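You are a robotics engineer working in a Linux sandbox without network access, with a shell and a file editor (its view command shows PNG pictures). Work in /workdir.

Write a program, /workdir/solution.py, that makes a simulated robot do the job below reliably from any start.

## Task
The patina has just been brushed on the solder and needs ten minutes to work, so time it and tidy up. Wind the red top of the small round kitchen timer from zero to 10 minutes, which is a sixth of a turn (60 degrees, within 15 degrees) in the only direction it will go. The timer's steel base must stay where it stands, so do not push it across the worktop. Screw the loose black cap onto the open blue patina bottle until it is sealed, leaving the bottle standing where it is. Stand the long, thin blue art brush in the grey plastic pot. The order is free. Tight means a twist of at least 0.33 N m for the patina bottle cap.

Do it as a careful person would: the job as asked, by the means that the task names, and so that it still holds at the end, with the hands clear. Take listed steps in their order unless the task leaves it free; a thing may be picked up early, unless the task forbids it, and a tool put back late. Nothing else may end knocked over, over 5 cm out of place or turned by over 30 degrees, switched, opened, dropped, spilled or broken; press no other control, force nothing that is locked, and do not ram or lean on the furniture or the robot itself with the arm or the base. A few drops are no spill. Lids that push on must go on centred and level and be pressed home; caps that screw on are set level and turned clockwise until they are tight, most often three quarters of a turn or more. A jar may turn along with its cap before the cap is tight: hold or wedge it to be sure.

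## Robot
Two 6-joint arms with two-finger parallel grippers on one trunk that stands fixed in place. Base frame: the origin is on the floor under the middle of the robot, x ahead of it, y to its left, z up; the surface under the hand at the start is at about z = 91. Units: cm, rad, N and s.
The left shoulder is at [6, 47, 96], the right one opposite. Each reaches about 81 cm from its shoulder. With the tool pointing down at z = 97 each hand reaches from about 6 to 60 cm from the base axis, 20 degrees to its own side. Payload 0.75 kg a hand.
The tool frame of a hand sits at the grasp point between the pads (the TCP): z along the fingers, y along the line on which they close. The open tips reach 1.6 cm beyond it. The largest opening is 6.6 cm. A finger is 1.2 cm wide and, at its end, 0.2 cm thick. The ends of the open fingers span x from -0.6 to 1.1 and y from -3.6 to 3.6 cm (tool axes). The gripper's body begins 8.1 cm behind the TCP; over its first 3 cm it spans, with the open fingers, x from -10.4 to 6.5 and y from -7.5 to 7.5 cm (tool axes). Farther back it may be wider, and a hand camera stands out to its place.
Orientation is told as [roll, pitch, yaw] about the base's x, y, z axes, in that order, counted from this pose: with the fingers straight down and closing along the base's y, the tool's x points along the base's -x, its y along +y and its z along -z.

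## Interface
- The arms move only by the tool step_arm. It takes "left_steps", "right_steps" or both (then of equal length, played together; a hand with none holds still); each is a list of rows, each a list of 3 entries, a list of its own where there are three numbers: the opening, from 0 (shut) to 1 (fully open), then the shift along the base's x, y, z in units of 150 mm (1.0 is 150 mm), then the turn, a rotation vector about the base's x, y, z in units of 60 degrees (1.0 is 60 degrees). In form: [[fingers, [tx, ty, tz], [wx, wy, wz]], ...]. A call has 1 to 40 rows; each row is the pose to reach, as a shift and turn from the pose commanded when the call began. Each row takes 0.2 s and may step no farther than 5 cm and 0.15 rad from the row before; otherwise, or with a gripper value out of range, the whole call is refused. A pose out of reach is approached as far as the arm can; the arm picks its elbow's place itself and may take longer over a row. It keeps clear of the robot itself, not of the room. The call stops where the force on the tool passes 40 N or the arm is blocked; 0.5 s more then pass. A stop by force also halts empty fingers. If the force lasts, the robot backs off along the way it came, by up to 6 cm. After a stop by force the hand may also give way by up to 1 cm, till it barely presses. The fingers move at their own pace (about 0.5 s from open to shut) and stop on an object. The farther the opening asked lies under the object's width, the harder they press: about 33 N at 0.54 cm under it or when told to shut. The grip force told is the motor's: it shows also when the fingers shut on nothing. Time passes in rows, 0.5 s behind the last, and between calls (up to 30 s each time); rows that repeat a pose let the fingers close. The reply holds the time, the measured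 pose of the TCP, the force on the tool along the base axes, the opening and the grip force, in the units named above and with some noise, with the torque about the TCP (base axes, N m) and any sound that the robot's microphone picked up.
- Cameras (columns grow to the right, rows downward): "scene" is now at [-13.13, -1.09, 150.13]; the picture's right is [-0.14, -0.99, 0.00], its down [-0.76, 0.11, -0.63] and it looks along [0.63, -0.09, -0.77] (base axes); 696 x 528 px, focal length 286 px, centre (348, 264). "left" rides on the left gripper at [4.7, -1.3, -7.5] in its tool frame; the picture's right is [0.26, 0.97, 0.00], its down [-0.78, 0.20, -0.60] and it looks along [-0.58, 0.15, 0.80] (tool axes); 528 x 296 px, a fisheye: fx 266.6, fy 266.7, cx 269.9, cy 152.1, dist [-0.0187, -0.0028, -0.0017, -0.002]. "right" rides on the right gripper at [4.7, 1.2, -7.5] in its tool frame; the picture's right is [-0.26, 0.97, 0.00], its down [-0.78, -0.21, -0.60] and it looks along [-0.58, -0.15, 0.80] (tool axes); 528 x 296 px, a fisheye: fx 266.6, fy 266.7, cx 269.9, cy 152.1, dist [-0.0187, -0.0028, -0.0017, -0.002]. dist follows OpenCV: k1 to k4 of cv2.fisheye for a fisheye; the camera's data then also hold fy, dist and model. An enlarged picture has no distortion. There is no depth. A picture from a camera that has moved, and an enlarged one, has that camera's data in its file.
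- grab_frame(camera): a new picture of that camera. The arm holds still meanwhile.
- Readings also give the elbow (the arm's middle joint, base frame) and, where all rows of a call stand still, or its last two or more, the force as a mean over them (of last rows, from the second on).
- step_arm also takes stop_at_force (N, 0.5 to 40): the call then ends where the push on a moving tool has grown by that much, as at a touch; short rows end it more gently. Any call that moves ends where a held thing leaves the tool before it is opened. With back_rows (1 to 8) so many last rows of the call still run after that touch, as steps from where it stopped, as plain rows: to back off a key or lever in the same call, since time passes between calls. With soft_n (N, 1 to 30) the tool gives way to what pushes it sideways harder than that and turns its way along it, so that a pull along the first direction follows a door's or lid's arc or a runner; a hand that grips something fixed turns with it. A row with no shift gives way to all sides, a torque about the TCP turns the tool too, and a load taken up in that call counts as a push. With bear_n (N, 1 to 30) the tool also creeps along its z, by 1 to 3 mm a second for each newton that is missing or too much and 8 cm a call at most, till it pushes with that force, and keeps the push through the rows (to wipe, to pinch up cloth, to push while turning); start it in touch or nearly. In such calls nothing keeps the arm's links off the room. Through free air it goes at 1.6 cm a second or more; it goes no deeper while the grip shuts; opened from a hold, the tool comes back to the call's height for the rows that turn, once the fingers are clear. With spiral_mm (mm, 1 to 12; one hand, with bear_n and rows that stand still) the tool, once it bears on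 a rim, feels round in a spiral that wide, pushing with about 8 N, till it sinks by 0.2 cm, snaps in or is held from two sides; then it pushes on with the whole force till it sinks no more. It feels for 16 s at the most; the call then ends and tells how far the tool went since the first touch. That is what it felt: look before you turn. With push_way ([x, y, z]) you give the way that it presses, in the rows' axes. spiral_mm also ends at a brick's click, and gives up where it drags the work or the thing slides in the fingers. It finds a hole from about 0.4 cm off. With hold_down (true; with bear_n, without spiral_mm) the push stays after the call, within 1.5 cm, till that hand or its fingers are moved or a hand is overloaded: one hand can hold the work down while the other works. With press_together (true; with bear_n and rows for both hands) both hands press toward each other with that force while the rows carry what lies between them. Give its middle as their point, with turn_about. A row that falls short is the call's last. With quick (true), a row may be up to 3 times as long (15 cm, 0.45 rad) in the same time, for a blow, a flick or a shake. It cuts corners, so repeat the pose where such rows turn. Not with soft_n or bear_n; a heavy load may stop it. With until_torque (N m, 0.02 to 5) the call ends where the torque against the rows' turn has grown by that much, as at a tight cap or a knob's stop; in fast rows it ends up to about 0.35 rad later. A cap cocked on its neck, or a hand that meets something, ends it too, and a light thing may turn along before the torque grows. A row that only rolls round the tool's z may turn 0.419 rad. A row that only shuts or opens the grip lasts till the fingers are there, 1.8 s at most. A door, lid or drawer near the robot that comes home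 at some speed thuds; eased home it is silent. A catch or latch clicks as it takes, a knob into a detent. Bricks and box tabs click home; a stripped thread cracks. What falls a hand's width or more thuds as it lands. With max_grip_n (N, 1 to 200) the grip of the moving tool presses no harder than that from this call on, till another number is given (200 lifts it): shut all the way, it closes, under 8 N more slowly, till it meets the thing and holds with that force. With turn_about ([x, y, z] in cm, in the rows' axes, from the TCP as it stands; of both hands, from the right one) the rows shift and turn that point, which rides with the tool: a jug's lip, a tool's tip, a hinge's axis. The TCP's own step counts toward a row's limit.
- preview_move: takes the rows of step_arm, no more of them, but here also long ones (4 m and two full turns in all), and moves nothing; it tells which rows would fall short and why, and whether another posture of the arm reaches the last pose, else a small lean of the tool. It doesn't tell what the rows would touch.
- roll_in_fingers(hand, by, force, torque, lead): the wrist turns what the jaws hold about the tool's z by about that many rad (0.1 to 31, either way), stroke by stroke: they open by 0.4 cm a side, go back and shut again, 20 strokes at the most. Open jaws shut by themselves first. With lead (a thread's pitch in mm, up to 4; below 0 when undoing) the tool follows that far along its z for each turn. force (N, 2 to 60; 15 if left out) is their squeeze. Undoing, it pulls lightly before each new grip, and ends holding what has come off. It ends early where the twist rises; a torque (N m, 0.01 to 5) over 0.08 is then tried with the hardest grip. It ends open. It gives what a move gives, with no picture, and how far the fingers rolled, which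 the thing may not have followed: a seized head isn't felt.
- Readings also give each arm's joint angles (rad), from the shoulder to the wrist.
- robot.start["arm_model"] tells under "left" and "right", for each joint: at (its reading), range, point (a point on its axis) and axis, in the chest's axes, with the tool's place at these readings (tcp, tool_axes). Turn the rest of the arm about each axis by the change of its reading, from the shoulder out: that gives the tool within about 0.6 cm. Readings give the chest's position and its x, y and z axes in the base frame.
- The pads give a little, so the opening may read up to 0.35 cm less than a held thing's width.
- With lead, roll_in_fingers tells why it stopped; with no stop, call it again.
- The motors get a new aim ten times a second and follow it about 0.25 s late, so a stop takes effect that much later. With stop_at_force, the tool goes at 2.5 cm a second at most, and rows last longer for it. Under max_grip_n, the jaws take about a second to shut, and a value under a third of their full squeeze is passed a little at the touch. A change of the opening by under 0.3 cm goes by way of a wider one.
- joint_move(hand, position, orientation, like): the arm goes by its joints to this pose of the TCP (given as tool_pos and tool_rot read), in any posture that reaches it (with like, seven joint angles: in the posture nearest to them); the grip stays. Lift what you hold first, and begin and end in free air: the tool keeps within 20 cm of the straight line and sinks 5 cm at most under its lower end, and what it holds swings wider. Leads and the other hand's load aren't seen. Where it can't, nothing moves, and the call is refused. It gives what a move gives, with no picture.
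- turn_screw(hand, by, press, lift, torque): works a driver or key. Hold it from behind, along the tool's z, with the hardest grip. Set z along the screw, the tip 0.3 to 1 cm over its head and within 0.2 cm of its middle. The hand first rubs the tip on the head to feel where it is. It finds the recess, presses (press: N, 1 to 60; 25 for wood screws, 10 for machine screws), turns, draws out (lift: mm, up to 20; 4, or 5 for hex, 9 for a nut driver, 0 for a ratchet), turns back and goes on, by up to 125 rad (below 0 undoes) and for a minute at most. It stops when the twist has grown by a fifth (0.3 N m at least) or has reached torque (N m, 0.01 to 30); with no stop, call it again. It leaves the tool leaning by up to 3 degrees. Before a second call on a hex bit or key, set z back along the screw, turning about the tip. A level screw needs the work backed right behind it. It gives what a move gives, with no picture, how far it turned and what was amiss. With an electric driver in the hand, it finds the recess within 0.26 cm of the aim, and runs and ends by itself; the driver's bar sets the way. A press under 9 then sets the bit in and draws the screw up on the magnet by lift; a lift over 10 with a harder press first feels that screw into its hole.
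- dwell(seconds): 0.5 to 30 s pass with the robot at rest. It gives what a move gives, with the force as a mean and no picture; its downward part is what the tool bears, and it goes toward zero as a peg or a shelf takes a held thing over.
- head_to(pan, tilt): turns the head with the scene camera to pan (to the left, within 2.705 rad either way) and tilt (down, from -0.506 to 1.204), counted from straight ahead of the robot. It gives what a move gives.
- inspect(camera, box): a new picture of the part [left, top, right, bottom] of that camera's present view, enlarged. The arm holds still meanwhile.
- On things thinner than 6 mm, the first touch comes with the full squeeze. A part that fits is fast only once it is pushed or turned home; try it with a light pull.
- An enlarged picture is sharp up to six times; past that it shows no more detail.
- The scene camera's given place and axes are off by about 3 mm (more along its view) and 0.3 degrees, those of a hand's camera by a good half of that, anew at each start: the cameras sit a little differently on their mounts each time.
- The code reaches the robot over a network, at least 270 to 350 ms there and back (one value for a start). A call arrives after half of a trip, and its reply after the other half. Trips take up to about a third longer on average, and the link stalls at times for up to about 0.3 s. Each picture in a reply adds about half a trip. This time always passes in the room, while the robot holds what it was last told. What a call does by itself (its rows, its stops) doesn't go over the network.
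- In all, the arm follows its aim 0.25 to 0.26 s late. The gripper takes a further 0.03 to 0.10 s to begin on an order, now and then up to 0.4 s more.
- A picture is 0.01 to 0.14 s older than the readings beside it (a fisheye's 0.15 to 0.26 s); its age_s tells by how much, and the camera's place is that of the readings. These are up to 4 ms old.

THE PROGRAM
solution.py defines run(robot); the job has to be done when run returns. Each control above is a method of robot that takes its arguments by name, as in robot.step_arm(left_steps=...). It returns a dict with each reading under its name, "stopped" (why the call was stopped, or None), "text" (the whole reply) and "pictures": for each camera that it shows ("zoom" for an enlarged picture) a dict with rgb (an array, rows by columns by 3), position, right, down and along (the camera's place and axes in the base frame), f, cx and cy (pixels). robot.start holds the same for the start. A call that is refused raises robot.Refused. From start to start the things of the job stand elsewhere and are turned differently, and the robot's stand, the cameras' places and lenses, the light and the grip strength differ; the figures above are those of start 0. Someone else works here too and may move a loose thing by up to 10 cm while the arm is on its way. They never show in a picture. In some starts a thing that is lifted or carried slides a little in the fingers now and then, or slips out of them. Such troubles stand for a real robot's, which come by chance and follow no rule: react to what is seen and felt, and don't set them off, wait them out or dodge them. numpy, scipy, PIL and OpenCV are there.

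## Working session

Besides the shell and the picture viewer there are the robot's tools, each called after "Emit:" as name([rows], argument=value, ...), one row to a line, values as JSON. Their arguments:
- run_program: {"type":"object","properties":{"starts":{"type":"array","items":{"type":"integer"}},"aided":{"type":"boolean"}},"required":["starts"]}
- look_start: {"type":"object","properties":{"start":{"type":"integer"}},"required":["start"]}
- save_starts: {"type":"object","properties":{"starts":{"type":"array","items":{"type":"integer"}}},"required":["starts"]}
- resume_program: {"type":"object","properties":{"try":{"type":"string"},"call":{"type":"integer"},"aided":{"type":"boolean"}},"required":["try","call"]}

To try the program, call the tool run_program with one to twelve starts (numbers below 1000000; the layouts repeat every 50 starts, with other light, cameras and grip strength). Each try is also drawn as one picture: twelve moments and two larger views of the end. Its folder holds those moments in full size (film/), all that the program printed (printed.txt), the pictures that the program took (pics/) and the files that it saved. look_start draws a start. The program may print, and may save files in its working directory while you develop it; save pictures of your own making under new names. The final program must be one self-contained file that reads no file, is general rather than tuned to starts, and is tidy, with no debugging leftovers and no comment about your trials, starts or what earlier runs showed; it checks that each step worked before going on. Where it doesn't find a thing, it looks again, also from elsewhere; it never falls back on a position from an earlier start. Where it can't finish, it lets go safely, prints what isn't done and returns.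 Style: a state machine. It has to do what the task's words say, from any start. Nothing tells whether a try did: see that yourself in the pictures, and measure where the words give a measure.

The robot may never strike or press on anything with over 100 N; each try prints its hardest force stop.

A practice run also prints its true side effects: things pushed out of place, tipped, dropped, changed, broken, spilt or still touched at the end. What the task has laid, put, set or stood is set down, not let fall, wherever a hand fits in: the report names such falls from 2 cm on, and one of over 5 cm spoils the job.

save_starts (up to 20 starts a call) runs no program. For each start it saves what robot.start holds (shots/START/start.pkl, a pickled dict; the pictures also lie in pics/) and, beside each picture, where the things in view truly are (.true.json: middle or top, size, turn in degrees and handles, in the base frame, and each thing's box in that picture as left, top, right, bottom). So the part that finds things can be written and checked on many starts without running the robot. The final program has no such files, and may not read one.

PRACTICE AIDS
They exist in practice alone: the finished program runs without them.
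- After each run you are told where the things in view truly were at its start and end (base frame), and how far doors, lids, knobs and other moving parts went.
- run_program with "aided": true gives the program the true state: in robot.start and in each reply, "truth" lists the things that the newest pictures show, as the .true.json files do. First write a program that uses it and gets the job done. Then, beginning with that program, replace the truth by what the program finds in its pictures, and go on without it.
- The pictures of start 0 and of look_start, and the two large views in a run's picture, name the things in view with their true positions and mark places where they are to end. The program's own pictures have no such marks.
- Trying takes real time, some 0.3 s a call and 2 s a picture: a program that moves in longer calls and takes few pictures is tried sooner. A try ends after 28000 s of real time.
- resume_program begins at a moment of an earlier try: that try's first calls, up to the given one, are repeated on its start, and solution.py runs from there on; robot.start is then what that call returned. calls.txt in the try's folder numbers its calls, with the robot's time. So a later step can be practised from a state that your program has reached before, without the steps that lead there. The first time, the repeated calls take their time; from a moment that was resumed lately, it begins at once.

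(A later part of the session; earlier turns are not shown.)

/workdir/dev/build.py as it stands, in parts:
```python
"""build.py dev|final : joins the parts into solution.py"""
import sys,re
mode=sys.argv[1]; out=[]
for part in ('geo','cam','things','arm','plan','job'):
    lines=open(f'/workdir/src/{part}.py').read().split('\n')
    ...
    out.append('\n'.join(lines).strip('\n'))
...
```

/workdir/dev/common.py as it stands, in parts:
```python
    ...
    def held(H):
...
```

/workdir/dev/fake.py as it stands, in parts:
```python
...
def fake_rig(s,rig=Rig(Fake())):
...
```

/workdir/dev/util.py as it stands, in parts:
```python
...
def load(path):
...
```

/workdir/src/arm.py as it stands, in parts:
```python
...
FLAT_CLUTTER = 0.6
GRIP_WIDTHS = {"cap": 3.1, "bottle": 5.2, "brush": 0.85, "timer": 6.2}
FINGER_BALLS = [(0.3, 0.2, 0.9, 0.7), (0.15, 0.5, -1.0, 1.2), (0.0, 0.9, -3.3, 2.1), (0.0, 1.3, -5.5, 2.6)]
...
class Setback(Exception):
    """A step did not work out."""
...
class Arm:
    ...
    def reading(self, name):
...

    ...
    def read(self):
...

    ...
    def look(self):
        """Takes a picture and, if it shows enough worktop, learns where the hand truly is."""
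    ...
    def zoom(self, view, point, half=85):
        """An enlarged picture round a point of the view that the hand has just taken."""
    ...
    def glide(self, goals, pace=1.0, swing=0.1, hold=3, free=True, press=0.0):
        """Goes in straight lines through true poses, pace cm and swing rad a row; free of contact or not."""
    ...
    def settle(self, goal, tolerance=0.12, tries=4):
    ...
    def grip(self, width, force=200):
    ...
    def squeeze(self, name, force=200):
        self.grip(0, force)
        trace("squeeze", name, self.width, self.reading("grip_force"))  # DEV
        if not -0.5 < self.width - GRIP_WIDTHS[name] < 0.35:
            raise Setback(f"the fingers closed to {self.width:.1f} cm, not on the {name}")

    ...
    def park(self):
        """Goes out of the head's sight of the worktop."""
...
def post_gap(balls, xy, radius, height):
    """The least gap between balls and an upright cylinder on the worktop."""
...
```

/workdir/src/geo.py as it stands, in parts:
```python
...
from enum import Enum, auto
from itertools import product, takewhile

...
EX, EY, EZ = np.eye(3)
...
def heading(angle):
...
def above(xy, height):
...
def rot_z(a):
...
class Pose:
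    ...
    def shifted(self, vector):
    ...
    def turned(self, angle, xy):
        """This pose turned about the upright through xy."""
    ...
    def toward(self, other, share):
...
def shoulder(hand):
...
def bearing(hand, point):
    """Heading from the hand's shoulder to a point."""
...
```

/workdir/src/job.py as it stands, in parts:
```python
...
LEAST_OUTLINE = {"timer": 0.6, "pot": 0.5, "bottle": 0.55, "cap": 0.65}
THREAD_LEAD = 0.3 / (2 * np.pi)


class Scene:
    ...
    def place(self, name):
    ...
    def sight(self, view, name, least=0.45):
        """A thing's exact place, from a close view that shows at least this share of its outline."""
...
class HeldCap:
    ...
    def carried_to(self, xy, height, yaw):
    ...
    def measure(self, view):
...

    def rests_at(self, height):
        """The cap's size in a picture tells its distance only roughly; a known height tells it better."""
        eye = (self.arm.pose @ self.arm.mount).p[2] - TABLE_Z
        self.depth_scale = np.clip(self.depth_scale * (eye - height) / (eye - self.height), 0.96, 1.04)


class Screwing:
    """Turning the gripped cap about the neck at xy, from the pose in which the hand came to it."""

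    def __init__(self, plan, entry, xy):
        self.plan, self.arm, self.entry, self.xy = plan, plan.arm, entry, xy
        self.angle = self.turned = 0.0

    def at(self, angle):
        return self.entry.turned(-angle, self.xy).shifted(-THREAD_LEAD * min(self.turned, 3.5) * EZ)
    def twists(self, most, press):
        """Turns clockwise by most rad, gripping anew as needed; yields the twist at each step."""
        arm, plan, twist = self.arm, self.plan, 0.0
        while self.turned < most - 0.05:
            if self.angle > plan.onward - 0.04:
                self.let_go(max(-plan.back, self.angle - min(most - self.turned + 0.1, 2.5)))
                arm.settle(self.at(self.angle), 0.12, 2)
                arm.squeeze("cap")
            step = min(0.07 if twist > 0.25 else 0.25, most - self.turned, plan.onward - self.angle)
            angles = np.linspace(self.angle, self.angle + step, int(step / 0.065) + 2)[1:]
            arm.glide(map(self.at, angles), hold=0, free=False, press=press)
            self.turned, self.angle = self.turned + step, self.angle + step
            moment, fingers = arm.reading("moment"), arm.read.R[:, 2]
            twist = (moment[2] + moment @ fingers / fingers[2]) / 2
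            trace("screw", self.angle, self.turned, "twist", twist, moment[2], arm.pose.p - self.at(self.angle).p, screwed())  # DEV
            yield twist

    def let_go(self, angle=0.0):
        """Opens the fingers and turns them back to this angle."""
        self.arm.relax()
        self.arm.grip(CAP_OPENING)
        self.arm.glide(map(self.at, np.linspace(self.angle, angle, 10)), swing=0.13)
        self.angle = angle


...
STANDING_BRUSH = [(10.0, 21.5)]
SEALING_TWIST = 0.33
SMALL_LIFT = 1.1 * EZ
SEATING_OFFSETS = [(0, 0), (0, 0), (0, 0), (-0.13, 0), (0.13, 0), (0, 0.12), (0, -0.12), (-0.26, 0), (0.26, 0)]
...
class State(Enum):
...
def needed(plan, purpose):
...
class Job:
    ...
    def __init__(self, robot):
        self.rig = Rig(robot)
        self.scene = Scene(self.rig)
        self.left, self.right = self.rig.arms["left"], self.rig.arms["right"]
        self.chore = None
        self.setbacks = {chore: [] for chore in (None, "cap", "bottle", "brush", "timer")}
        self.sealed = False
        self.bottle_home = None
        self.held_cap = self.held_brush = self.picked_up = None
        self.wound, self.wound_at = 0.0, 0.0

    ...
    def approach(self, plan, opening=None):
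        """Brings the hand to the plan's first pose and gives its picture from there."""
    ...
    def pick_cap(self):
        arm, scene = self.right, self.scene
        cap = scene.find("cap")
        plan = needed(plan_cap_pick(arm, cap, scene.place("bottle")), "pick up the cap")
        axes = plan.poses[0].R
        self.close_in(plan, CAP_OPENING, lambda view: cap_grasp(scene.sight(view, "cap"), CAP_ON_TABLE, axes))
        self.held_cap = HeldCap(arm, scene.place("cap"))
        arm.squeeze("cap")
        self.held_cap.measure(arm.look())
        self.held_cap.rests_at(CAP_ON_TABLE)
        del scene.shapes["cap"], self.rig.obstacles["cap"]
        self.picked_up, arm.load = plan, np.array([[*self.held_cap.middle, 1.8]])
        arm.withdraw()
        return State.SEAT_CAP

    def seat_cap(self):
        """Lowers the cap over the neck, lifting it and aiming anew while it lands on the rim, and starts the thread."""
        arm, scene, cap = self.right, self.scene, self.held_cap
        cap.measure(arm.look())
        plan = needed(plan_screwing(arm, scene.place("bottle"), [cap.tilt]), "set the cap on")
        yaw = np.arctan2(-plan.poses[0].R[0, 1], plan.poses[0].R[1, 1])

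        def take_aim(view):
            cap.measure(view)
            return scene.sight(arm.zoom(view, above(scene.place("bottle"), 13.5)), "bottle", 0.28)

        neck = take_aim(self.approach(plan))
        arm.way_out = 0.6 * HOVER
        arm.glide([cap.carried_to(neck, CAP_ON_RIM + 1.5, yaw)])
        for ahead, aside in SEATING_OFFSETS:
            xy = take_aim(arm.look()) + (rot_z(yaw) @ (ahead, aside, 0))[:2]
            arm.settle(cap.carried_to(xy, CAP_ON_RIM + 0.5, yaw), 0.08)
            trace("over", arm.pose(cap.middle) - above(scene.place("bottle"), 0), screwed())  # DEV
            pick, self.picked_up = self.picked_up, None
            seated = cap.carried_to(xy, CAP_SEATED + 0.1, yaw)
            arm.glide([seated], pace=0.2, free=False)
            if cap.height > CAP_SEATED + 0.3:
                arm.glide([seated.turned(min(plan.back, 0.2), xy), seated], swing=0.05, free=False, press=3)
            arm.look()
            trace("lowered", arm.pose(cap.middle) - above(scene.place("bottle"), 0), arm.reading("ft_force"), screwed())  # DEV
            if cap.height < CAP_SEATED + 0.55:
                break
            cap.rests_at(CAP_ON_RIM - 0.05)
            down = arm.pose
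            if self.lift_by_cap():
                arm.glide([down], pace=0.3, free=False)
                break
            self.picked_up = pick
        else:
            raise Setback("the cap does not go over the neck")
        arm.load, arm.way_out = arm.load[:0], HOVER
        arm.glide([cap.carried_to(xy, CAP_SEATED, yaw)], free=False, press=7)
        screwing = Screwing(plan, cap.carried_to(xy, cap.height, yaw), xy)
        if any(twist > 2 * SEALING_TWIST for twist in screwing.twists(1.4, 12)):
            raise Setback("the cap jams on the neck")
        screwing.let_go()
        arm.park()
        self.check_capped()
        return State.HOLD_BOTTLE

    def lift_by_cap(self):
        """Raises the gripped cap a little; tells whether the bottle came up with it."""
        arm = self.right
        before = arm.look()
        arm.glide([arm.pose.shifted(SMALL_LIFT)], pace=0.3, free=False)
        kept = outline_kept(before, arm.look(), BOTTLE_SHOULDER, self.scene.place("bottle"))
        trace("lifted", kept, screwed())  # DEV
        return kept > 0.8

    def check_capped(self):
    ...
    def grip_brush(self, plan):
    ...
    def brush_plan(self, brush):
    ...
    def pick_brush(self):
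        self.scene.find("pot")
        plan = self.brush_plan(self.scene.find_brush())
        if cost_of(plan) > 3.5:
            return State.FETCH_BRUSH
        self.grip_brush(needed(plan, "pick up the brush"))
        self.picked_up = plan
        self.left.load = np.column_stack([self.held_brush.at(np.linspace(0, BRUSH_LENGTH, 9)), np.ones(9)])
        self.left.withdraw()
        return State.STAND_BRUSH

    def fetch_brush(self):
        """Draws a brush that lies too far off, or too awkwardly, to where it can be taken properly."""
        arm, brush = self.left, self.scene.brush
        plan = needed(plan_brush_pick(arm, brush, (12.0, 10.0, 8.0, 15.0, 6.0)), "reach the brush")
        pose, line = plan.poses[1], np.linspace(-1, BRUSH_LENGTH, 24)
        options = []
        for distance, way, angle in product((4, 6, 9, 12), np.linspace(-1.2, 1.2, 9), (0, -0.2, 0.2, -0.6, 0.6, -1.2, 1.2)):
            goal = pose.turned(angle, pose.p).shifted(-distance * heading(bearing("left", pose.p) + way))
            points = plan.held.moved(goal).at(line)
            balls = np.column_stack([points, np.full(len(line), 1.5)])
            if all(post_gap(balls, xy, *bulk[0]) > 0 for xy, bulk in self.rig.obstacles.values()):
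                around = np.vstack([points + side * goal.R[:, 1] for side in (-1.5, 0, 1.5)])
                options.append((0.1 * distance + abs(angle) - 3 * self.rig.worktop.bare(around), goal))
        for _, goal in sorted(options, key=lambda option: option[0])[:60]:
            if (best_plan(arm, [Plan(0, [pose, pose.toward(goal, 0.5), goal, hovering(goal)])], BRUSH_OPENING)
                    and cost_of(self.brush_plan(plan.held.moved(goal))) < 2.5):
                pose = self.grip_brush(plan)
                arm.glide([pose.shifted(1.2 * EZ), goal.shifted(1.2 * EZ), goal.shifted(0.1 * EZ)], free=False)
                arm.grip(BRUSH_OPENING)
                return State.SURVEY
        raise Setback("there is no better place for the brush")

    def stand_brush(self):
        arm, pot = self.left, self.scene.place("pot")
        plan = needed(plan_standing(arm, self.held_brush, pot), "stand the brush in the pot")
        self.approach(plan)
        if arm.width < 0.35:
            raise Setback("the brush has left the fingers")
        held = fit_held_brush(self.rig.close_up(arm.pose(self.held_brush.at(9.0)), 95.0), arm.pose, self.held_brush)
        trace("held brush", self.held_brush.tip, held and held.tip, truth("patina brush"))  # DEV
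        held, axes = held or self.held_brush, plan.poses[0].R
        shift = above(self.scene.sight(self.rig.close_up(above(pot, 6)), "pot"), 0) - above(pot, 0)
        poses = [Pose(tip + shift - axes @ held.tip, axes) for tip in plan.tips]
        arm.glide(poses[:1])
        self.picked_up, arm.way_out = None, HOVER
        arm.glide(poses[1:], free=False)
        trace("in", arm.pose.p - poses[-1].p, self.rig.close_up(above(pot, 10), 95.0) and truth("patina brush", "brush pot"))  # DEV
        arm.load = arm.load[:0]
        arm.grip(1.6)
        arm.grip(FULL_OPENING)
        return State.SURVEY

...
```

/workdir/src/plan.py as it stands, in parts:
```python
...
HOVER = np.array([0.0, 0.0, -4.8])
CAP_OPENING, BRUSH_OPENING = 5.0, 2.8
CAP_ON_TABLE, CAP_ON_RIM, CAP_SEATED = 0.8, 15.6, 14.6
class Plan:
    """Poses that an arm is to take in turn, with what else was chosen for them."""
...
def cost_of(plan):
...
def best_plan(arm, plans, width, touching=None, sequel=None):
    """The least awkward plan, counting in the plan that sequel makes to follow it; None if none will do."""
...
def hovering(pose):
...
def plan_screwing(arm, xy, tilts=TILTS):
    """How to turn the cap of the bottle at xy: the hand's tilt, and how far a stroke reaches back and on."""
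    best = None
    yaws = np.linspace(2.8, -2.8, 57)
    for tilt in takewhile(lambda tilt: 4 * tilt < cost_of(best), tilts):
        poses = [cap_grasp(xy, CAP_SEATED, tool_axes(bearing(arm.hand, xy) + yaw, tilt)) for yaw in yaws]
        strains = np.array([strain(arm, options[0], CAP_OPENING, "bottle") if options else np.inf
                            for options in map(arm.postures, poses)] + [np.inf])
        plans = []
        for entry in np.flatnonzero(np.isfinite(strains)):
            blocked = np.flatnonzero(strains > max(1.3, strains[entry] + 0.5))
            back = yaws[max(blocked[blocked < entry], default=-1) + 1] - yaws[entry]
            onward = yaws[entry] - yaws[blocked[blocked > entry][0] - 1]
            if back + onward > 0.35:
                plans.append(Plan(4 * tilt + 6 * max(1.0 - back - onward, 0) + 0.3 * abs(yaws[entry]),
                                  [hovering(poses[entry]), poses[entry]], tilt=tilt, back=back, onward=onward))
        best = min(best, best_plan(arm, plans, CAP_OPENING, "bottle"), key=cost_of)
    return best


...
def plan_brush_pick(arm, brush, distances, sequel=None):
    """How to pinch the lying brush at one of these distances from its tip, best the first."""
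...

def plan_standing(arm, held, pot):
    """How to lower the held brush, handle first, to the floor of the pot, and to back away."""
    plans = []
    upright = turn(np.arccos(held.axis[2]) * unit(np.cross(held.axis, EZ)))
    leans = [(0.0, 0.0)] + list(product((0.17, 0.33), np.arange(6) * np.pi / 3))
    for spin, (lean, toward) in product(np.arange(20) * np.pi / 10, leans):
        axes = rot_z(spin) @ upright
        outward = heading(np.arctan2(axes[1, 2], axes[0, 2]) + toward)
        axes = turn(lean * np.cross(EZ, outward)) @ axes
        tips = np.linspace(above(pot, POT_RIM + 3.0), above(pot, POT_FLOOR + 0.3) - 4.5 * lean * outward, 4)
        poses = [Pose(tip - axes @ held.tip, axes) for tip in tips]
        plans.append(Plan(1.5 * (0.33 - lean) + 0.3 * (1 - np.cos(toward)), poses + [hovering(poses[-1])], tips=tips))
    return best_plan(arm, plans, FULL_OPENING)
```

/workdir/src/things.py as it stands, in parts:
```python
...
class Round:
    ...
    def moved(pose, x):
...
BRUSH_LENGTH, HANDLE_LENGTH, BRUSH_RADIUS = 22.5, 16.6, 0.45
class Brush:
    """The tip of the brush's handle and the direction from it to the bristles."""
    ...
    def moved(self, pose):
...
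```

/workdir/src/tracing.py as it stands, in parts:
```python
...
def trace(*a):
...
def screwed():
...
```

```bash
cd /workdir && python3 - <<'E'
p='src/job.py'; s=open(p).read()
a=s.index('    def rests_at('); b=s.index('class Screwing')
s=s[:a]+'''    def correct(self, error):
        """The cap's size in a picture tells its distance only roughly; a touch at a known height tells more."""
        self.depth_scale = np.clip(self.depth_scale + np.clip(error / 9, -0.02, 0.02), 0.96, 1.04)


'''+s[b:]
s=s.replace('''        self.held_cap.measure(arm.look())
        self.held_cap.rests_at(CAP_ON_TABLE)
''','')
a=s.index('    def seat_cap('); b=s.index('    def lift_by_cap')
s=s[:a]+'''    def seat_cap(self):
        """Brings the cap over the neck and tries it there, aiming anew each time, until its thread catches."""
        arm, scene, cap, pick = self.right, self.scene, self.held_cap, self.picked_up
        cap.measure(arm.look())
        plan = needed(plan_screwing(arm, scene.place("bottle"), [cap.tilt]), "set the cap on")
        yaw = np.arctan2(-plan.poses[0].R[0, 1], plan.poses[0].R[1, 1])

        def take_aim(view):
            cap.measure(view)
            return scene.sight(arm.zoom(view, above(scene.place("bottle"), 13.5)), "bottle", 0.28)

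        neck = take_aim(self.approach(plan))
        arm.way_out = 0.6 * HOVER
        arm.glide([cap.carried_to(neck, CAP_ON_RIM + 1.5, yaw)])
        for ahead, aside in SEATING_OFFSETS:
            xy = take_aim(arm.look()) + (rot_z(yaw) @ (ahead, aside, 0))[:2]
            arm.settle(cap.carried_to(xy, CAP_ON_RIM + 0.5, yaw), 0.08)
            trace("over", arm.pose(cap.middle) - above(scene.place("bottle"), 0), screwed())  # DEV
            self.picked_up = None
            if self.start_thread(plan, xy, yaw):
                arm.load, arm.way_out = arm.load[:0], HOVER
                arm.park()
                self.check_capped()
                return State.HOLD_BOTTLE
            self.picked_up = pick
        raise Setback("the cap does not go over the neck")

    def start_thread(self, plan, xy, yaw):
        """Lowers the cap and, if it sinks over the neck, turns it. Lets go only if a light pull finds it fast."""
        arm, cap = self.right, self.held_cap
        seated = cap.carried_to(xy, CAP_SEATED, yaw)
        arm.glide([seated], pace=0.2, free=False)
        if cap.height > CAP_SEATED + 0.3:
            arm.glide([seated.turned(min(plan.back, 0.2), xy), seated], swing=0.05, free=False, press=3)
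        arm.look()
        trace("lowered", arm.pose(cap.middle) - above(self.scene.place("bottle"), 0), arm.reading("ft_force"), screwed())  # DEV
        height, screwing = cap.height, Screwing(plan, seated, xy)
        if height < CAP_SEATED + 0.6:
            screwing.run_on(min(0.6, plan.onward - 0.05))
        down = arm.pose
        if not self.lift_by_cap():
            cap.correct(height - CAP_ON_RIM)
            return False
        arm.glide([down], pace=0.3, free=False)
        screwing.run_on(1.4)
        screwing.let_go()
        return True

'''+s[b:]
s=s.replace('''    def let_go(self, angle=0.0):''','''    def run_on(self, most):
        """Turns the cap down its free thread, bearing on it so that the worktop holds the bottle still."""
        self.arm.glide([self.at(self.angle)], hold=1, free=False, press=9)
        if any(twist > 2 * SEALING_TWIST for twist in self.twists(most, 11)):
            raise Setback("the cap jams on the neck")

    def let_go(self, angle=0.0):''')
s=s.replace('"""Turns clockwise by most rad, gripping anew as needed; yields the twist at each step."""','"""Turns clockwise to most rad in all, gripping anew as needed; yields the twist at each step."""')
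s=s.replace('SEALING_TWIST = 0.33\nSMALL','SMALL').replace('THREAD_LEAD = 0.3 / (2 * np.pi)\n','THREAD_LEAD = 0.3 / (2 * np.pi)\nSEALING_TWIST = 0.33\n')
a=s.index('    def fetch_brush'); b=s.index('    def stand_brush')
s=s[:a]+'''    def fetch_brush(self):
        """Draws a brush that lies too far off, or too awkwardly, to where it can be taken more easily."""
        arm = self.left
        plan = needed(plan_brush_pick(arm, self.scene.brush, (12, 10, 8, 15, 6, 4)), "reach the brush")
        goals = list(islice(places_for_brush(plan), 12))
        if not goals:
            raise Setback("there is no better place for the brush")
        goal = next((goal for goal in goals if cost_of(self.brush_plan(plan.held.moved(goal))) < 2.5), goals[0])
        pose = self.grip_brush(plan)
        arm.glide([pose.shifted(SMALL_LIFT), goal.shifted(SMALL_LIFT), goal.shifted(0.1 * EZ)], free=False)
        arm.grip(BRUSH_OPENING)
        self.fetches += 1
        return State.SURVEY

'''+s[b:]
s=s.replace('''        if cost_of(plan) > 3.5:
            return State.FETCH_BRUSH''','''        if cost_of(plan) > 3.5 and self.fetches < 3:
            return State.FETCH_BRUSH''')
s=s.replace('''        self.bottle_home = None
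        self.held_cap''','''        self.bottle_home = None
        self.fetches = 0
        self.held_cap''')
open(p,'w').write(s)
p='src/plan.py'; s=open(p).read()
s=s.replace('''def plan_standing(''','''def places_for_brush(pick):
    """Poses, the best first, that draw the pinched brush nearer the shoulder and onto bare worktop."""
    arm, pose, line = pick.arm, pick.poses[1], np.linspace(-1, BRUSH_LENGTH, 24)
    options = []
    for distance, way, angle in product((4, 6, 9, 12, 16), np.linspace(-1.2, 1.2, 9), np.linspace(-1.2, 1.2, 9)):
        goal = pose.turned(angle, pose.p).shifted(-distance * heading(bearing(arm.hand, pose.p) + way))
        brush = pick.held.moved(goal)
        swept = np.vstack([pick.held.moved(pose.toward(goal, share)).at(line) for share in (0.4, 0.7, 1.0)])
        balls = np.column_stack([swept, np.full(len(swept), 1.2)])
        if all(post_gap(balls, xy, *bulk[0]) > 0 for xy, bulk in arm.rig.obstacles.values()):
            bare = arm.rig.worktop.bare(np.vstack([brush.at(line) + side * goal.R[:, 1] for side in (-1.5, 0, 1.5)]))
            too_far = max(np.linalg.norm(brush.at(14) - shoulder(arm.hand)) - 61, 0)
            options.append((0.1 * distance + abs(angle) + 0.4 * too_far - 4 * bare, goal))
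    for _, goal in sorted(options, key=lambda option: option[0]):
        if best_plan(arm, [Plan(0, [pose, pose.toward(goal, 0.5), goal, hovering(goal)])], BRUSH_OPENING):
            yield goal


def plan_standing(''')
s=s.replace('''            if back + onward > 0.35:
                plans.append(Plan(4 * tilt + 6 * max(1.0 - back - onward, 0) + 0.3 * abs(yaws[entry]),
                                  [hovering(poses[entry]), poses[entry]], tilt=tilt, back=back, onward=onward))''','''            if onward > 0.25:
                cost = 4 * tilt + 6 * max(1.0 - back - onward, 0) + max(0.6 - onward, 0) + 0.3 * abs(yaws[entry])
                plans.append(Plan(cost, [hovering(poses[entry]), poses[entry]], back=back, onward=onward))''')
open(p,'w').write(s)
p='src/arm.py'; s=open(p).read()
s=s.replace('GRIP_WIDTHS = {"cap": 3.1, "bottle": 5.2, "brush": 0.85, "timer": 6.2}','GRIP_WIDTHS = {"cap": (2.6, 3.4), "bottle": (4.4, 5.5), "brush": (0.2, 1.2), "timer": (5.7, 6.5)}')
s=s.replace('if not -0.5 < self.width - GRIP_WIDTHS[name] < 0.35:','if not GRIP_WIDTHS[name][0] < self.width < GRIP_WIDTHS[name][1]:')
open(p,'w').write(s)
E
head -30 src/geo.py; sed -i 's/from itertools import product, takewhile/from itertools import islice, product, takewhile/' src/geo.py; python3 dev/build.py dev
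```

```text
from contextlib import contextmanager, suppress
from enum import Enum, auto
from itertools import product, takewhile

import cv2
import numpy as np
from scipy.optimize import least_squares
from scipy.spatial.transform import Rotation

# ---------------------------------------------------------------- geometry

TABLE_Z = 91.0
EX, EY, EZ = np.eye(3)
DOWN = np.diag([-1.0, 1.0, -1.0])
SIDE = {"left": 1.0, "right": -1.0}
OTHER = {"left": "right", "right": "left"}
FULL_OPENING = 6.6

UPPER_ARM, FOREARM, HAND_LENGTH = 30.585, 30.0, 19.973
UPPER_ARM_ELEVATION = 1.3749
JOINT_LOW = np.array([-3.054, -1.815, 0.035, -3.054, -1.832, -3.054])
JOINT_HIGH = np.array([3.054, 1.221, 3.106, 3.054, 2.199, 3.054])


def turn(vector):
    return Rotation.from_rotvec(np.asarray(vector, float)).as_matrix()


def rotvec(matrix):
    return Rotation.from_matrix(matrix).as_rotvec()
1832 lines
```

```bash
cd /workdir && python3 - <<'E'
p='src/job.py'; s=open(p).read()
s=s.replace('''        self.arm.glide([self.at(self.angle)], hold=1, free=False, press=9)
''','''        self.arm.glide([self.at(self.angle)], free=False, press=7)
        self.entry = self.entry.shifted((self.arm.pose.p - self.at(self.angle).p) * EZ)
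''')
open(p,'w').write(s)
E
cat > dev/t_fetch2.py <<'E'
from fake import *
for s in map(int,sys.argv[1:]):
  rig,X=fake_rig(s); arm=rig.arms['left']; b=X['brush']; pot=X['pot']; rig.worktop.granite[:]=1
  for dx,dy in ((8,0),(6,-7),(0,-9),(0,0)):
    bb=Brush(b.tip+(dx,dy,0),b.axis); t=time.time()
    bp=lambda bb: plan_brush_pick(arm,bb,(13.5,14.5),lambda plan: cost_of(plan_standing(arm,plan.held,pot)))
    p=plan_brush_pick(arm,bb,(12,10,8,15,6,4))
    if p is None: print(s,dx,dy,'unreachable'); continue
    G=list(islice(places_for_brush(p),12)); out=[]
    for g in G:
        c=cost_of(bp(p.held.moved(g))); out.append(round(float(c),1))
        if c<2.5: break
    print(s,dx,dy,p.distance,round(p.cost,1),len(G),out,G and (g.p-p.poses[1].p),round(time.time()-t,1))
E
python3 dev/t_fetch2.py 14 34 3; python3 dev/build.py dev
```

```text
14 8 0 12 2.2 12 [1.0] [-11.25  11.37   0.00] 1.4
14 6 -7 12 2.3 12 [1.5] [-15.25  -4.83   0.00] 4.6
14 0 -9 12 1.2 12 [1.5] [-8.71 -2.25  0.00] 4.2
14 0 0 12 1.0 12 [1.0] [-4.12  4.36  0.00] 0.8
34 8 0 8 3.2 12 [1.0] [-15.08   5.35   0.00] 1.8
34 6 -7 6 3.7 12 [1.5] [-11.65  10.97   0.00] 4.1
34 0 -9 12 2.4 12 [1.0] [-10.62   5.58   0.00] 1.5
34 0 0 12 1.2 12 [1.0] [-7.09  5.54  0.00] 1.7
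3 8 0 12 1.9 12 [1.0] [-11.91   1.45   0.00] 0.7
3 6 -7 12 1.9 12 [1.0] [-11.70   2.67   0.00] 1.3
3 0 -9 12 1.0 12 [1.0] [-5.78  1.62  0.00] 1.3
3 0 0 12 0.9 12 [1.0] [-3.96  0.54  0.00] 0.7
1833 lines
```

Emit:
run_program(starts=[85,14,118,119,121,124,125,127,128,129], aided=true)

```text
start 85: the program ran to its end; ended at 414 s after 263 calls; force stops 0; side effects: none; picture: runs/029_start85/film.png
truly, at the start (base frame, cm): timer dial middle [40.4, -7.2, 95.8], turned to 0.0 degrees (shut 0.0, open 355.0); patina bottle middle [45.1, -24.4, 98.4], turned 45.0 degrees; patina brush middle [63.0, 33.5, 91.5], turned -2.0 degrees; brush pot top [33.6, 24.8, 91.4], turned -127.0 degrees; kitchen timer middle [40.4, -7.2, 92.7], turned -38.0 degrees; brush pot middle [33.6, 24.8, 96.0], turned -127.0 degrees; patina bottle cap middle [37.0, -30.0, 91.8], turned -90.0 degrees; heart suncatcher middle [54.3, 12.0, 91.2], turned -82.0 degrees; leaf suncatcher middle [56.9, 23.4, 91.2], turned -96.0 degrees; supply unit drawer middle [46.4, 8.0, 78.8], slid to 0.0 (shut 0.0, open 47.5); towel unit drawer middle [46.4, -32.0, 78.8], slid to 0.0 (shut 0.0, open 47.5); stained paper towel middle [63.5, -30.5, 91.1], its own corners [[49.3, -19.5, 91.0], [49.9, -42.2, 91.1], [77.7, -41.5, 91.2], [77.1, -18.8, 91.1]], 100% lying open
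truly, at the end (base frame, cm): timer dial middle [40.4, -7.3, 95.8], turned to 58.3 degrees (shut 0.0, open 355.0); patina bottle middle [44.7, -24.5, 98.4], turned 31.0 degrees; patina brush middle [31.0, 26.6, 101.4], turned 162.0 degrees; brush pot top [33.6, 24.8, 91.4], turned -128.0 degrees; kitchen timer middle [40.4, -7.3, 92.7], turned -42.0 degrees; grinder switch middle [50.9, 69.4, 95.7], turned to -7.0 degrees (shut -7.0, open 7.0); patina bottle cap middle [44.7, -24.5, 105.4], turned -141.0 degrees; brush pot middle [33.6, 24.8, 96.0], turned -128.0 degrees; blue glass with a burr middle [58.6, 76.5, 100.1], turned -80.0 degrees
truly, parts that move: timer dial turns from 0 (shut) to 355 (open) degrees: 0 at the start, 0 to 60.1 on the way, 58.3 at the end; supply unit drawer slides from 0 (shut) to 475 (open) mm: 0 at the start, 0 to 0 on the way, 0 at the end; towel unit drawer slides from 0 (shut) to 475 (open) mm: 0 at the start, 0 to 0 on the way, 0 at the end; grinder switch turns from -7 (shut) to 7 (open) degrees: -7 at the start, -7 to -7 on the way, -7 at the end; spray trigger turns from 0 (shut) to 20 (open) degrees: -0 at the start, -0 to -0 on the way, -0 at the end; diamond bit turns from 0 (shut) to 360 (open) degrees: 0 at the start, 0 to 0 on the way, 0 at the end; light box power button slides from 0 (shut) to 2 (open) mm: -0 at the start, -0 to -0 on the way, -0 at the end; top tool unit drawer slides from 0 (shut) to 475 (open) mm: 0 at the start, 0 to 0 on the way, 0 at the end
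The cap is tight at 0.57 N m

start 14: the program ran to its end; ended at 364 s after 248 calls; force stops 0; side effects: none; picture: runs/029_start14/film.png
truly, at the start (base frame, cm): timer dial middle [35.5, -7.6, 95.8], turned to 0.0 degrees (shut 0.0, open 355.0); patina bottle middle [30.1, -24.5, 98.4], turned -84.0 degrees; patina brush middle [68.0, 33.5, 91.5], turned -2.0 degrees; brush pot top [48.5, 32.3, 91.4], turned 70.0 degrees; kitchen timer middle [35.5, -7.6, 92.7], turned 100.0 degrees; patina bottle cap middle [42.0, -30.0, 91.8], turned -90.0 degrees; brush pot middle [48.5, 32.3, 96.0], turned 70.0 degrees; grinder switch middle [55.9, 69.4, 95.7], turned to -7.0 degrees (shut -7.0, open 7.0); top tool unit drawer middle [51.2, 58.0, 78.5], slid to 0.0 (shut 0.0, open 47.5)
truly, at the end (base frame, cm): timer dial middle [35.4, -7.6, 95.8], turned to 63.3 degrees (shut 0.0, open 355.0); patina bottle middle [30.0, -24.6, 98.4], turned -83.0 degrees; patina brush middle [50.0, 29.7, 101.3], turned -63.0 degrees; brush pot top [48.5, 32.3, 91.4], turned 70.0 degrees; kitchen timer middle [35.4, -7.6, 92.7], turned 102.0 degrees; patina bottle cap middle [30.0, -24.6, 105.4], turned 45.0 degrees; brush pot middle [48.5, 32.3, 96.0], turned 70.0 degrees; grinder switch middle [55.9, 69.4, 95.7], turned to -7.0 degrees (shut -7.0, open 7.0)
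truly, parts that move: timer dial turns from 0 (shut) to 355 (open) degrees: 0 at the start, 0 to 65.9 on the way, 63.3 at the end; grinder switch turns from -7 (shut) to 7 (open) degrees: -7 at the start, -7 to -7 on the way, -7 at the end; top tool unit drawer slides from 0 (shut) to 475 (open) mm: 0 at the start, 0 to 0 on the way, 0 at the end; towel unit drawer slides from 0 (shut) to 475 (open) mm: 0 at the start, 0 to 0 on the way, 0 at the end; supply unit drawer slides from 0 (shut) to 475 (open) mm: 0 at the start, 0 to 0 on the way, 0 at the end; spray trigger turns from 0 (shut) to 20 (open) degrees: -0 at the start, -0 to -0 on the way, -0 at the end; light box power button slides from 0 (shut) to 2 (open) mm: -0 at the start, -0 to -0 on the way, -0 at the end; diamond bit turns from 0 (shut) to 360 (open) degrees: 0 at the start, 0 to 0 on the way, 0 at the end
The cap is tight at 0.62 N m

start 118: the program ran to its end; ended at 315 s after 210 calls; force stops 0; side effects: none; picture: runs/029_start118/film.png
truly, at the start (base frame, cm): timer dial middle [41.5, -4.3, 95.8], turned to 0.0 degrees (shut 0.0, open 355.0); patina bottle middle [39.4, -18.0, 98.4], turned -41.0 degrees; patina brush middle [63.0, 38.5, 91.5], turned -2.0 degrees; brush pot top [37.7, 11.3, 91.4], turned 36.0 degrees; kitchen timer middle [41.5, -4.3, 92.7], turned -104.0 degrees; patina bottle cap middle [37.0, -25.0, 91.8], turned -90.0 degrees; brush pot middle [37.7, 11.3, 96.0], turned 36.0 degrees; grinder switch middle [50.9, 74.4, 95.7], turned to -7.0 degrees (shut -7.0, open 7.0); leaf suncatcher middle [56.9, 28.4, 91.2], turned -96.0 degrees; light box middle [64.5, 54.0, 92.1], turned 0.0 degrees; top tool unit drawer middle [46.2, 63.0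, 78.5], slid to 0.0 (shut 0.0, open 47.5)
truly, at the end (base frame, cm): timer dial middle [41.5, -4.5, 95.8], turned to 59.8 degrees (shut 0.0, open 355.0); patina bottle middle [39.3, -17.8, 98.4], turned -46.0 degrees; patina brush middle [39.7, 9.1, 101.3], turned -50.0 degrees; brush pot top [37.7, 11.3, 91.4], turned 36.0 degrees; kitchen timer middle [41.5, -4.5, 92.7], turned -103.0 degrees; grinder switch middle [50.9, 74.4, 95.7], turned to -7.0 degrees (shut -7.0, open 7.0); patina bottle cap middle [39.3, -17.8, 105.4], turned 8.0 degrees
truly, parts that move: timer dial turns from 0 (shut) to 355 (open) degrees: 0 at the start, 0 to 67.4 on the way, 59.8 at the end; grinder switch turns from -7 (shut) to 7 (open) degrees: -7 at the start, -7 to -7 on the way, -7 at the end; top tool unit drawer slides from 0 (shut) to 475 (open) mm: 0 at the start, 0 to 0 on the way, 0 at the end; towel unit drawer slides from 0 (shut) to 475 (open) mm: 0 at the start, 0 to 0 on the way, 0 at the end; supply unit drawer slides from 0 (shut) to 475 (open) mm: 0 at the start, 0 to 0 on the way, 0 at the end; spray trigger turns from 0 (shut) to 20 (open) degrees: -0 at the start, -0 to -0 on the way, -0 at the end; light box power button slides from 0 (shut) to 2 (open) mm: -0 at the start, -0 to -0 on the way, -0 at the end; diamond bit turns from 0 (shut) to 360 (open) degrees: 0 at the start, 0 to 0 on the way, 0 at the end
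The cap is tight at 0.64 N m

start 119: the program ran to its end; ended at 343 s after 237 calls; force stops 0; side effects: none; picture: runs/029_start119/film.png
truly, at the start (base frame, cm): timer dial middle [38.1, 0.1, 95.8], turned to 0.0 degrees (shut 0.0, open 355.0); patina bottle middle [30.7, -23.1, 98.4], turned -84.0 degrees; patina brush middle [63.0, 38.5, 91.5], turned -2.0 degrees; brush pot top [26.8, 25.7, 91.4], turned -105.0 degrees; kitchen timer middle [38.1, 0.1, 92.7], turned -116.0 degrees; brush pot middle [26.8, 25.7, 96.0], turned -105.0 degrees; patina bottle cap middle [37.0, -25.0, 91.8], turned -90.0 degrees; heart suncatcher middle [54.3, 17.0, 91.2], turned -82.0 degrees; supply unit drawer middle [46.4, 13.0, 78.8], slid to 0.0 (shut 0.0, open 47.5); leaf suncatcher middle [56.9, 28.4, 91.2], turned -96.0 degrees
truly, at the end (base frame, cm): timer dial middle [37.9, 0.0, 95.8], turned to 59.3 degrees (shut 0.0, open 355.0); patina bottle middle [30.5, -23.1, 98.4], turned -86.0 degrees; patina brush middle [29.5, 24.5, 101.3], turned -27.0 degrees; brush pot top [26.8, 25.7, 91.4], turned -105.0 degrees; kitchen timer middle [37.9, 0.0, 92.7], turned -119.0 degrees; patina bottle cap middle [30.5, -23.1, 105.4], turned -70.0 degrees; brush pot middle [26.8, 25.7, 96.0], turned -105.0 degrees; grinder switch middle [50.9, 74.4, 95.7], turned to -7.0 degrees (shut -7.0, open 7.0)
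truly, parts that move: timer dial turns from 0 (shut) to 355 (open) degrees: 0 at the start, 0 to 61.1 on the way, 59.3 at the end; supply unit drawer slides from 0 (shut) to 475 (open) mm: 0 at the start, 0 to 0 on the way, 0 at the end; towel unit drawer slides from 0 (shut) to 475 (open) mm: 0 at the start, 0 to 0 on the way, 0 at the end; grinder switch turns from -7 (shut) to 7 (open) degrees: -7 at the start, -7 to -7 on the way, -7 at the end; spray trigger turns from 0 (shut) to 20 (open) degrees: -0 at the start, -0 to -0 on the way, -0 at the end; diamond bit turns from 0 (shut) to 360 (open) degrees: 0 at the start, 0 to 0 on the way, 0 at the end; top tool unit drawer slides from 0 (shut) to 475 (open) mm: 0 at the start, 0 to 0 on the way, 0 at the end; light box power button slides from 0 (shut) to 2 (open) mm: -0 at the start, -0 to -0 on the way, -0 at the end
The cap is tight at 0.71 N m
PICK_BRUSH: the brush is not where it was

start 121: the program ran to its end; ended at 397 s after 257 calls; force stops 0; side effects: none; picture: runs/029_start121/film.png
truly, at the start (base frame, cm): timer dial middle [50.0, -7.4, 95.8], turned to 0.0 degrees (shut 0.0, open 355.0); patina bottle middle [28.5, -19.7, 98.4], turned 75.0 degrees; patina brush middle [63.0, 28.5, 91.5], turned -2.0 degrees; brush pot top [41.8, 7.0, 91.4], turned 177.0 degrees; kitchen timer middle [50.0, -7.4, 92.7], turned 154.0 degrees; patina bottle cap middle [37.0, -35.0, 91.8], turned -90.0 degrees; grinder switch middle [50.9, 64.4, 95.7], turned to -7.0 degrees (shut -7.0, open 7.0); brush pot middle [41.8, 7.0, 96.0], turned 177.0 degrees; blue glass with a burr middle [58.5, 71.5, 100.1], turned -80.0 degrees; top tool unit drawer middle [46.2, 53.0, 78.5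], slid to 0.0 (shut 0.0, open 47.5); light box middle [64.5, 44.0, 92.1], turned 0.0 degrees; heart suncatcher middle [54.3, 7.0, 91.2], turned -82.0 degrees
truly, at the end (base frame, cm): timer dial middle [50.1, -7.4, 95.8], turned to 50.1 degrees (shut 0.0, open 355.0); patina bottle middle [28.3, -19.8, 98.4], turned 70.0 degrees; patina brush middle [44.4, 5.5, 101.3], turned -29.0 degrees; brush pot top [41.8, 7.0, 91.4], turned 177.0 degrees; kitchen timer middle [50.1, -7.4, 92.7], turned 154.0 degrees; grinder switch middle [50.9, 64.4, 95.7], turned to -7.0 degrees (shut -7.0, open 7.0); patina bottle cap middle [28.3, -19.8, 105.4], turned 41.0 degrees; blue glass with a burr middle [58.5, 71.5, 100.1], turned -80.0 degrees
truly, parts that move: timer dial turns from 0 (shut) to 355 (open) degrees: 0 at the start, 0 to 65.9 on the way, 50.1 at the end; grinder switch turns from -7 (shut) to 7 (open) degrees: -7 at the start, -7 to -7 on the way, -7 at the end; top tool unit drawer slides from 0 (shut) to 475 (open) mm: 0 at the start, 0 to 0 on the way, 0 at the end; towel unit drawer slides from 0 (shut) to 475 (open) mm: 0 at the start, 0 to 0 on the way, 0 at the end; supply unit drawer slides from 0 (shut) to 475 (open) mm: 0 at the start, 0 to 0 on the way, 0 at the end; spray trigger turns from 0 (shut) to 20 (open) degrees: -0 at the start, -0 to -0 on the way, -0 at the end; diamond bit turns from 0 (shut) to 360 (open) degrees: 0 at the start, 0 to 0 on the way, 0 at the end; light box power button slides from 0 (shut) to 2 (open) mm: -0 at the start, -0 to -0 on the way, -0 at the end
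The cap is tight at 0.66 N m
PICK_BRUSH: the brush is not where it was

start 124: the program ran to its end; ended at 350 s after 237 calls; force stops 0; side effects: none; picture: runs/029_start124/film.png
truly, at the start (base frame, cm): timer dial middle [50.2, 9.7, 95.8], turned to 0.0 degrees (shut 0.0, open 355.0); patina bottle middle [37.8, -5.2, 98.4], turned 167.0 degrees; patina brush middle [63.0, 43.5, 91.5], turned -2.0 degrees; brush pot top [27.4, 24.7, 91.4], turned -103.0 degrees; kitchen timer middle [50.2, 9.7, 92.7], turned 5.0 degrees; brush pot middle [27.4, 24.7, 96.0], turned -103.0 degrees; heart suncatcher middle [54.3, 22.0, 91.2], turned -82.0 degrees; patina bottle cap middle [37.0, -20.0, 91.8], turned -90.0 degrees; leaf suncatcher middle [56.9, 33.5, 91.2], turned -96.0 degrees; supply unit drawer middle [46.4, 18.0, 78.8], slid to 0.0 (shut 0.0, open 47.5); bluebird suncatcher middle [66.3, -53.2, 92.3], turned -88.0 degrees
truly, at the end (base frame, cm): timer dial middle [50.2, 9.6, 95.8], turned to 57.1 degrees (shut 0.0, open 355.0); patina bottle middle [37.3, -5.3, 98.4], turned 154.0 degrees; patina brush middle [30.1, 23.4, 101.3], turned -27.0 degrees; brush pot top [27.4, 24.7, 91.4], turned -103.0 degrees; kitchen timer middle [50.2, 9.6, 92.7], turned 5.0 degrees; brush pot middle [27.4, 24.7, 96.0], turned -103.0 degrees; grinder switch middle [50.9, 79.4, 95.7], turned to -7.0 degrees (shut -7.0, open 7.0)
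truly, parts that move: timer dial turns from 0 (shut) to 355 (open) degrees: 0 at the start, 0 to 66.7 on the way, 57.1 at the end; supply unit drawer slides from 0 (shut) to 475 (open) mm: 0 at the start, 0 to 0 on the way, 0 at the end; grinder switch turns from -7 (shut) to 7 (open) degrees: -7 at the start, -7 to -7 on the way, -7 at the end; towel unit drawer slides from 0 (shut) to 475 (open) mm: 0 at the start, 0 to 0 on the way, 0 at the end; spray trigger turns from 0 (shut) to 20 (open) degrees: -0 at the start, -0 to -0 on the way, -0 at the end; top tool unit drawer slides from 0 (shut) to 475 (open) mm: 0 at the start, 0 to 0 on the way, 0 at the end; light box power button slides from 0 (shut) to 2 (open) mm: -0 at the start, -0 to -0 on the way, -0 at the end
The cap is tight at 0.62 N m
PICK_BRUSH: the brush is not where it was

start 125: the program ran to its end; ended at 331 s after 230 calls; force stops 0; side effects: none; picture: runs/029_start125/film.png
truly, at the start (base frame, cm): timer dial middle [43.2, 5.6, 95.8], turned to 0.0 degrees (shut 0.0, open 355.0); patina bottle middle [41.3, -11.1, 98.4], turned -52.0 degrees; patina brush middle [63.0, 43.5, 91.5], turned -2.0 degrees; brush pot top [42.2, 40.3, 91.4], turned -21.0 degrees; kitchen timer middle [43.2, 5.6, 92.7], turned -7.0 degrees; patina bottle cap middle [37.0, -20.0, 91.8], turned -90.0 degrees; brush pot middle [42.2, 40.3, 96.0], turned -21.0 degrees; heart suncatcher middle [54.3, 22.0, 91.2], turned -82.0 degrees; leaf suncatcher middle [56.9, 33.4, 91.2], turned -96.0 degrees; supply unit drawer middle [46.4, 18.0, 78.8], slid to 0.0 (shut 0.0, open 47.5); towel unit drawer middle [46.4, -22.0, 78.8], slid to 0.0 (shut 0.0, open 47.5)
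truly, at the end (base frame, cm): timer dial middle [43.6, 6.3, 95.8], turned to 57.7 degrees (shut 0.0, open 355.0); patina bottle middle [40.9, -11.3, 98.4], turned -53.0 degrees; patina brush middle [45.2, 40.5, 101.3], turned 4.0 degrees; brush pot top [42.2, 40.3, 91.4], turned -21.0 degrees; kitchen timer middle [43.6, 6.3, 92.7], turned -11.0 degrees; brush pot middle [42.2, 40.3, 96.0], turned -21.0 degrees; grinder switch middle [50.9, 79.4, 95.7], turned to -7.0 degrees (shut -7.0, open 7.0)
truly, parts that move: timer dial turns from 0 (shut) to 355 (open) degrees: 0 at the start, 0 to 59.3 on the way, 57.7 at the end; supply unit drawer slides from 0 (shut) to 475 (open) mm: 0 at the start, 0 to 0 on the way, 0 at the end; towel unit drawer slides from 0 (shut) to 475 (open) mm: 0 at the start, 0 to 0 on the way, 0 at the end; grinder switch turns from -7 (shut) to 7 (open) degrees: -7 at the start, -7 to -7 on the way, -7 at the end; spray trigger turns from 0 (shut) to 20 (open) degrees: -0 at the start, -0 to -0 on the way, -0 at the end; light box power button slides from 0 (shut) to 2 (open) mm: -0 at the start, -0 to -0 on the way, -0 at the end; top tool unit drawer slides from 0 (shut) to 475 (open) mm: 0 at the start, 0 to 0 on the way, 0 at the end
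The cap is tight at 0.61 N m

start 127: the program ran to its end; ended at 328 s after 220 calls; force stops 0; side effects: none; picture: runs/029_start127/film.png
truly, at the start (base frame, cm): timer dial middle [44.0, 11.1, 95.8], turned to 0.0 degrees (shut 0.0, open 355.0); patina bottle middle [28.0, -20.7, 98.4], turned -138.0 degrees; patina brush middle [63.0, 38.5, 91.5], turned -2.0 degrees; brush pot top [29.7, 22.3, 91.4], turned -60.0 degrees; kitchen timer middle [44.0, 11.1, 92.7], turned -20.0 degrees; brush pot middle [29.7, 22.3, 96.0], turned -60.0 degrees; patina bottle cap middle [37.0, -25.0, 91.8], turned -90.0 degrees; heart suncatcher middle [54.3, 17.0, 91.2], turned -82.0 degrees; leaf suncatcher middle [56.9, 28.5, 91.2], turned -96.0 degrees; supply unit drawer middle [46.4, 13.0, 78.8], slid to 0.0 (shut 0.0, open 47.5)
truly, at the end (base frame, cm): timer dial middle [44.1, 11.1, 95.8], turned to 55.9 degrees (shut 0.0, open 355.0); patina bottle middle [28.0, -20.7, 98.4], turned -146.0 degrees; patina brush middle [31.7, 20.1, 101.3], turned -53.0 degrees; brush pot top [29.7, 22.3, 91.4], turned -60.0 degrees; kitchen timer middle [44.1, 11.1, 92.7], turned -22.0 degrees; patina bottle cap middle [28.0, -20.7, 105.4], turned 119.0 degrees; grinder switch middle [50.9, 74.4, 95.7], turned to -7.0 degrees (shut -7.0, open 7.0); brush pot middle [29.7, 22.3, 96.0], turned -60.0 degrees
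truly, parts that move: timer dial turns from 0 (shut) to 355 (open) degrees: 0 at the start, 0 to 64 on the way, 55.9 at the end; supply unit drawer slides from 0 (shut) to 475 (open) mm: 0 at the start, 0 to 0 on the way, 0 at the end; towel unit drawer slides from 0 (shut) to 475 (open) mm: 0 at the start, 0 to 0 on the way, 0 at the end; grinder switch turns from -7 (shut) to 7 (open) degrees: -7 at the start, -7 to -7 on the way, -7 at the end; spray trigger turns from 0 (shut) to 20 (open) degrees: -0 at the start, -0 to -0 on the way, -0 at the end; top tool unit drawer slides from 0 (shut) to 475 (open) mm: 0 at the start, 0 to 0 on the way, 0 at the end; light box power button slides from 0 (shut) to 2 (open) mm: -0 at the start, -0 to -0 on the way, -0 at the end; diamond bit turns from 0 (shut) to 360 (open) degrees: 0 at the start, 0 to 0 on the way, 0 at the end
The cap is tight at 0.58 N m

start 128: the program ran to its end; ended at 325 s after 215 calls; force stops 0; side effects: none; picture: runs/029_start128/film.png
truly, at the start (base frame, cm): timer dial middle [40.4, -1.7, 95.8], turned to 0.0 degrees (shut 0.0, open 355.0); patina bottle middle [34.0, -11.5, 98.4], turned 60.0 degrees; patina brush middle [63.0, 33.5, 91.5], turned -2.0 degrees; brush pot top [40.2, 19.5, 91.4], turned -114.0 degrees; kitchen timer middle [40.4, -1.7, 92.7], turned -47.0 degrees; brush pot middle [40.2, 19.5, 96.0], turned -114.0 degrees; patina bottle cap middle [37.0, -30.0, 91.8], turned -90.0 degrees; heart suncatcher middle [54.3, 12.0, 91.2], turned -82.0 degrees; leaf suncatcher middle [56.9, 23.4, 91.2], turned -96.0 degrees; supply unit drawer middle [46.4, 8.0, 78.8], slid to 0.0 (shut 0.0, open 47.5)
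truly, at the end (base frame, cm): timer dial middle [40.5, -1.7, 95.8], turned to 58.9 degrees (shut 0.0, open 355.0); patina bottle middle [33.7, -11.6, 98.4], turned 59.0 degrees; patina brush middle [42.6, 17.6, 101.3], turned -39.0 degrees; brush pot top [40.2, 19.5, 91.4], turned -114.0 degrees; kitchen timer middle [40.5, -1.7, 92.7], turned -49.0 degrees; grinder switch middle [50.9, 69.4, 95.7], turned to -7.0 degrees (shut -7.0, open 7.0); blue glass with a burr middle [58.6, 76.5, 100.1], turned -80.0 degrees
truly, parts that move: timer dial turns from 0 (shut) to 355 (open) degrees: 0 at the start, 0 to 60.6 on the way, 58.9 at the end; supply unit drawer slides from 0 (shut) to 475 (open) mm: 0 at the start, 0 to 0 on the way, 0 at the end; grinder switch turns from -7 (shut) to 7 (open) degrees: -7 at the start, -7 to -7 on the way, -7 at the end; towel unit drawer slides from 0 (shut) to 475 (open) mm: 0 at the start, 0 to 0 on the way, 0 at the end; spray trigger turns from 0 (shut) to 20 (open) degrees: -0 at the start, -0 to -0 on the way, -0 at the end; top tool unit drawer slides from 0 (shut) to 475 (open) mm: 0 at the start, 0 to 0 on the way, 0 at the end; light box power button slides from 0 (shut) to 2 (open) mm: -0 at the start, -0 to -0 on the way, -0 at the end; diamond bit turns from 0 (shut) to 360 (open) degrees: 0 at the start, 0 to 0 on the way, 0 at the end
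The cap is tight at 0.57 N m

start 129: the program ran to its end; ended at 347 s after 244 calls; force stops 0; side effects: none; picture: runs/029_start129/film.png
truly, at the start (base frame, cm): timer dial middle [30.9, 6.5, 95.8], turned to 0.0 degrees (shut 0.0, open 355.0); patina bottle middle [43.8, -9.0, 98.4], turned 70.0 degrees; patina brush middle [63.0, 38.5, 91.5], turned -2.0 degrees; brush pot top [34.3, 26.5, 91.4], turned 95.0 degrees; kitchen timer middle [30.9, 6.5, 92.7], turned 164.0 degrees; brush pot middle [34.3, 26.5, 96.0], turned 95.0 degrees; patina bottle cap middle [37.0, -25.0, 91.8], turned -90.0 degrees; heart suncatcher middle [54.3, 17.0, 91.2], turned -82.0 degrees; leaf suncatcher middle [56.9, 28.4, 91.2], turned -96.0 degrees; supply unit drawer middle [46.4, 13.0, 78.8], slid to 0.0 (shut 0.0, open 47.5)
truly, at the end (base frame, cm): timer dial middle [31.0, 6.7, 95.8], turned to 57.1 degrees (shut 0.0, open 355.0); patina bottle middle [43.6, -9.2, 98.4], turned 64.0 degrees; patina brush middle [37.1, 25.4, 101.3], turned -19.0 degrees; brush pot top [34.3, 26.5, 91.4], turned 95.0 degrees; kitchen timer middle [31.0, 6.7, 92.7], turned 159.0 degrees; brush pot middle [34.3, 26.5, 96.0], turned 95.0 degrees; grinder switch middle [50.9, 74.4, 95.7], turned to -7.0 degrees (shut -7.0, open 7.0)
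truly, parts that move: timer dial turns from 0 (shut) to 355 (open) degrees: 0 at the start, 0 to 58.7 on the way, 57.1 at the end; supply unit drawer slides from 0 (shut) to 475 (open) mm: 0 at the start, 0 to 0 on the way, 0 at the end; towel unit drawer slides from 0 (shut) to 475 (open) mm: 0 at the start, 0 to 0 on the way, 0 at the end; grinder switch turns from -7 (shut) to 7 (open) degrees: -7 at the start, -7 to -7 on the way, -7 at the end; spray trigger turns from 0 (shut) to 20 (open) degrees: -0 at the start, -0 to -0 on the way, -0 at the end; diamond bit turns from 0 (shut) to 360 (open) degrees: 0 at the start, 0 to 0 on the way, 0 at the end; top tool unit drawer slides from 0 (shut) to 475 (open) mm: 0 at the start, 0 to 0 on the way, 0 at the end; light box power button slides from 0 (shut) to 2 (open) mm: -0 at the start, -0 to -0 on the way, -0 at the end
The cap is tight at 0.57 N m
PICK_BRUSH: the brush is not where it was
```

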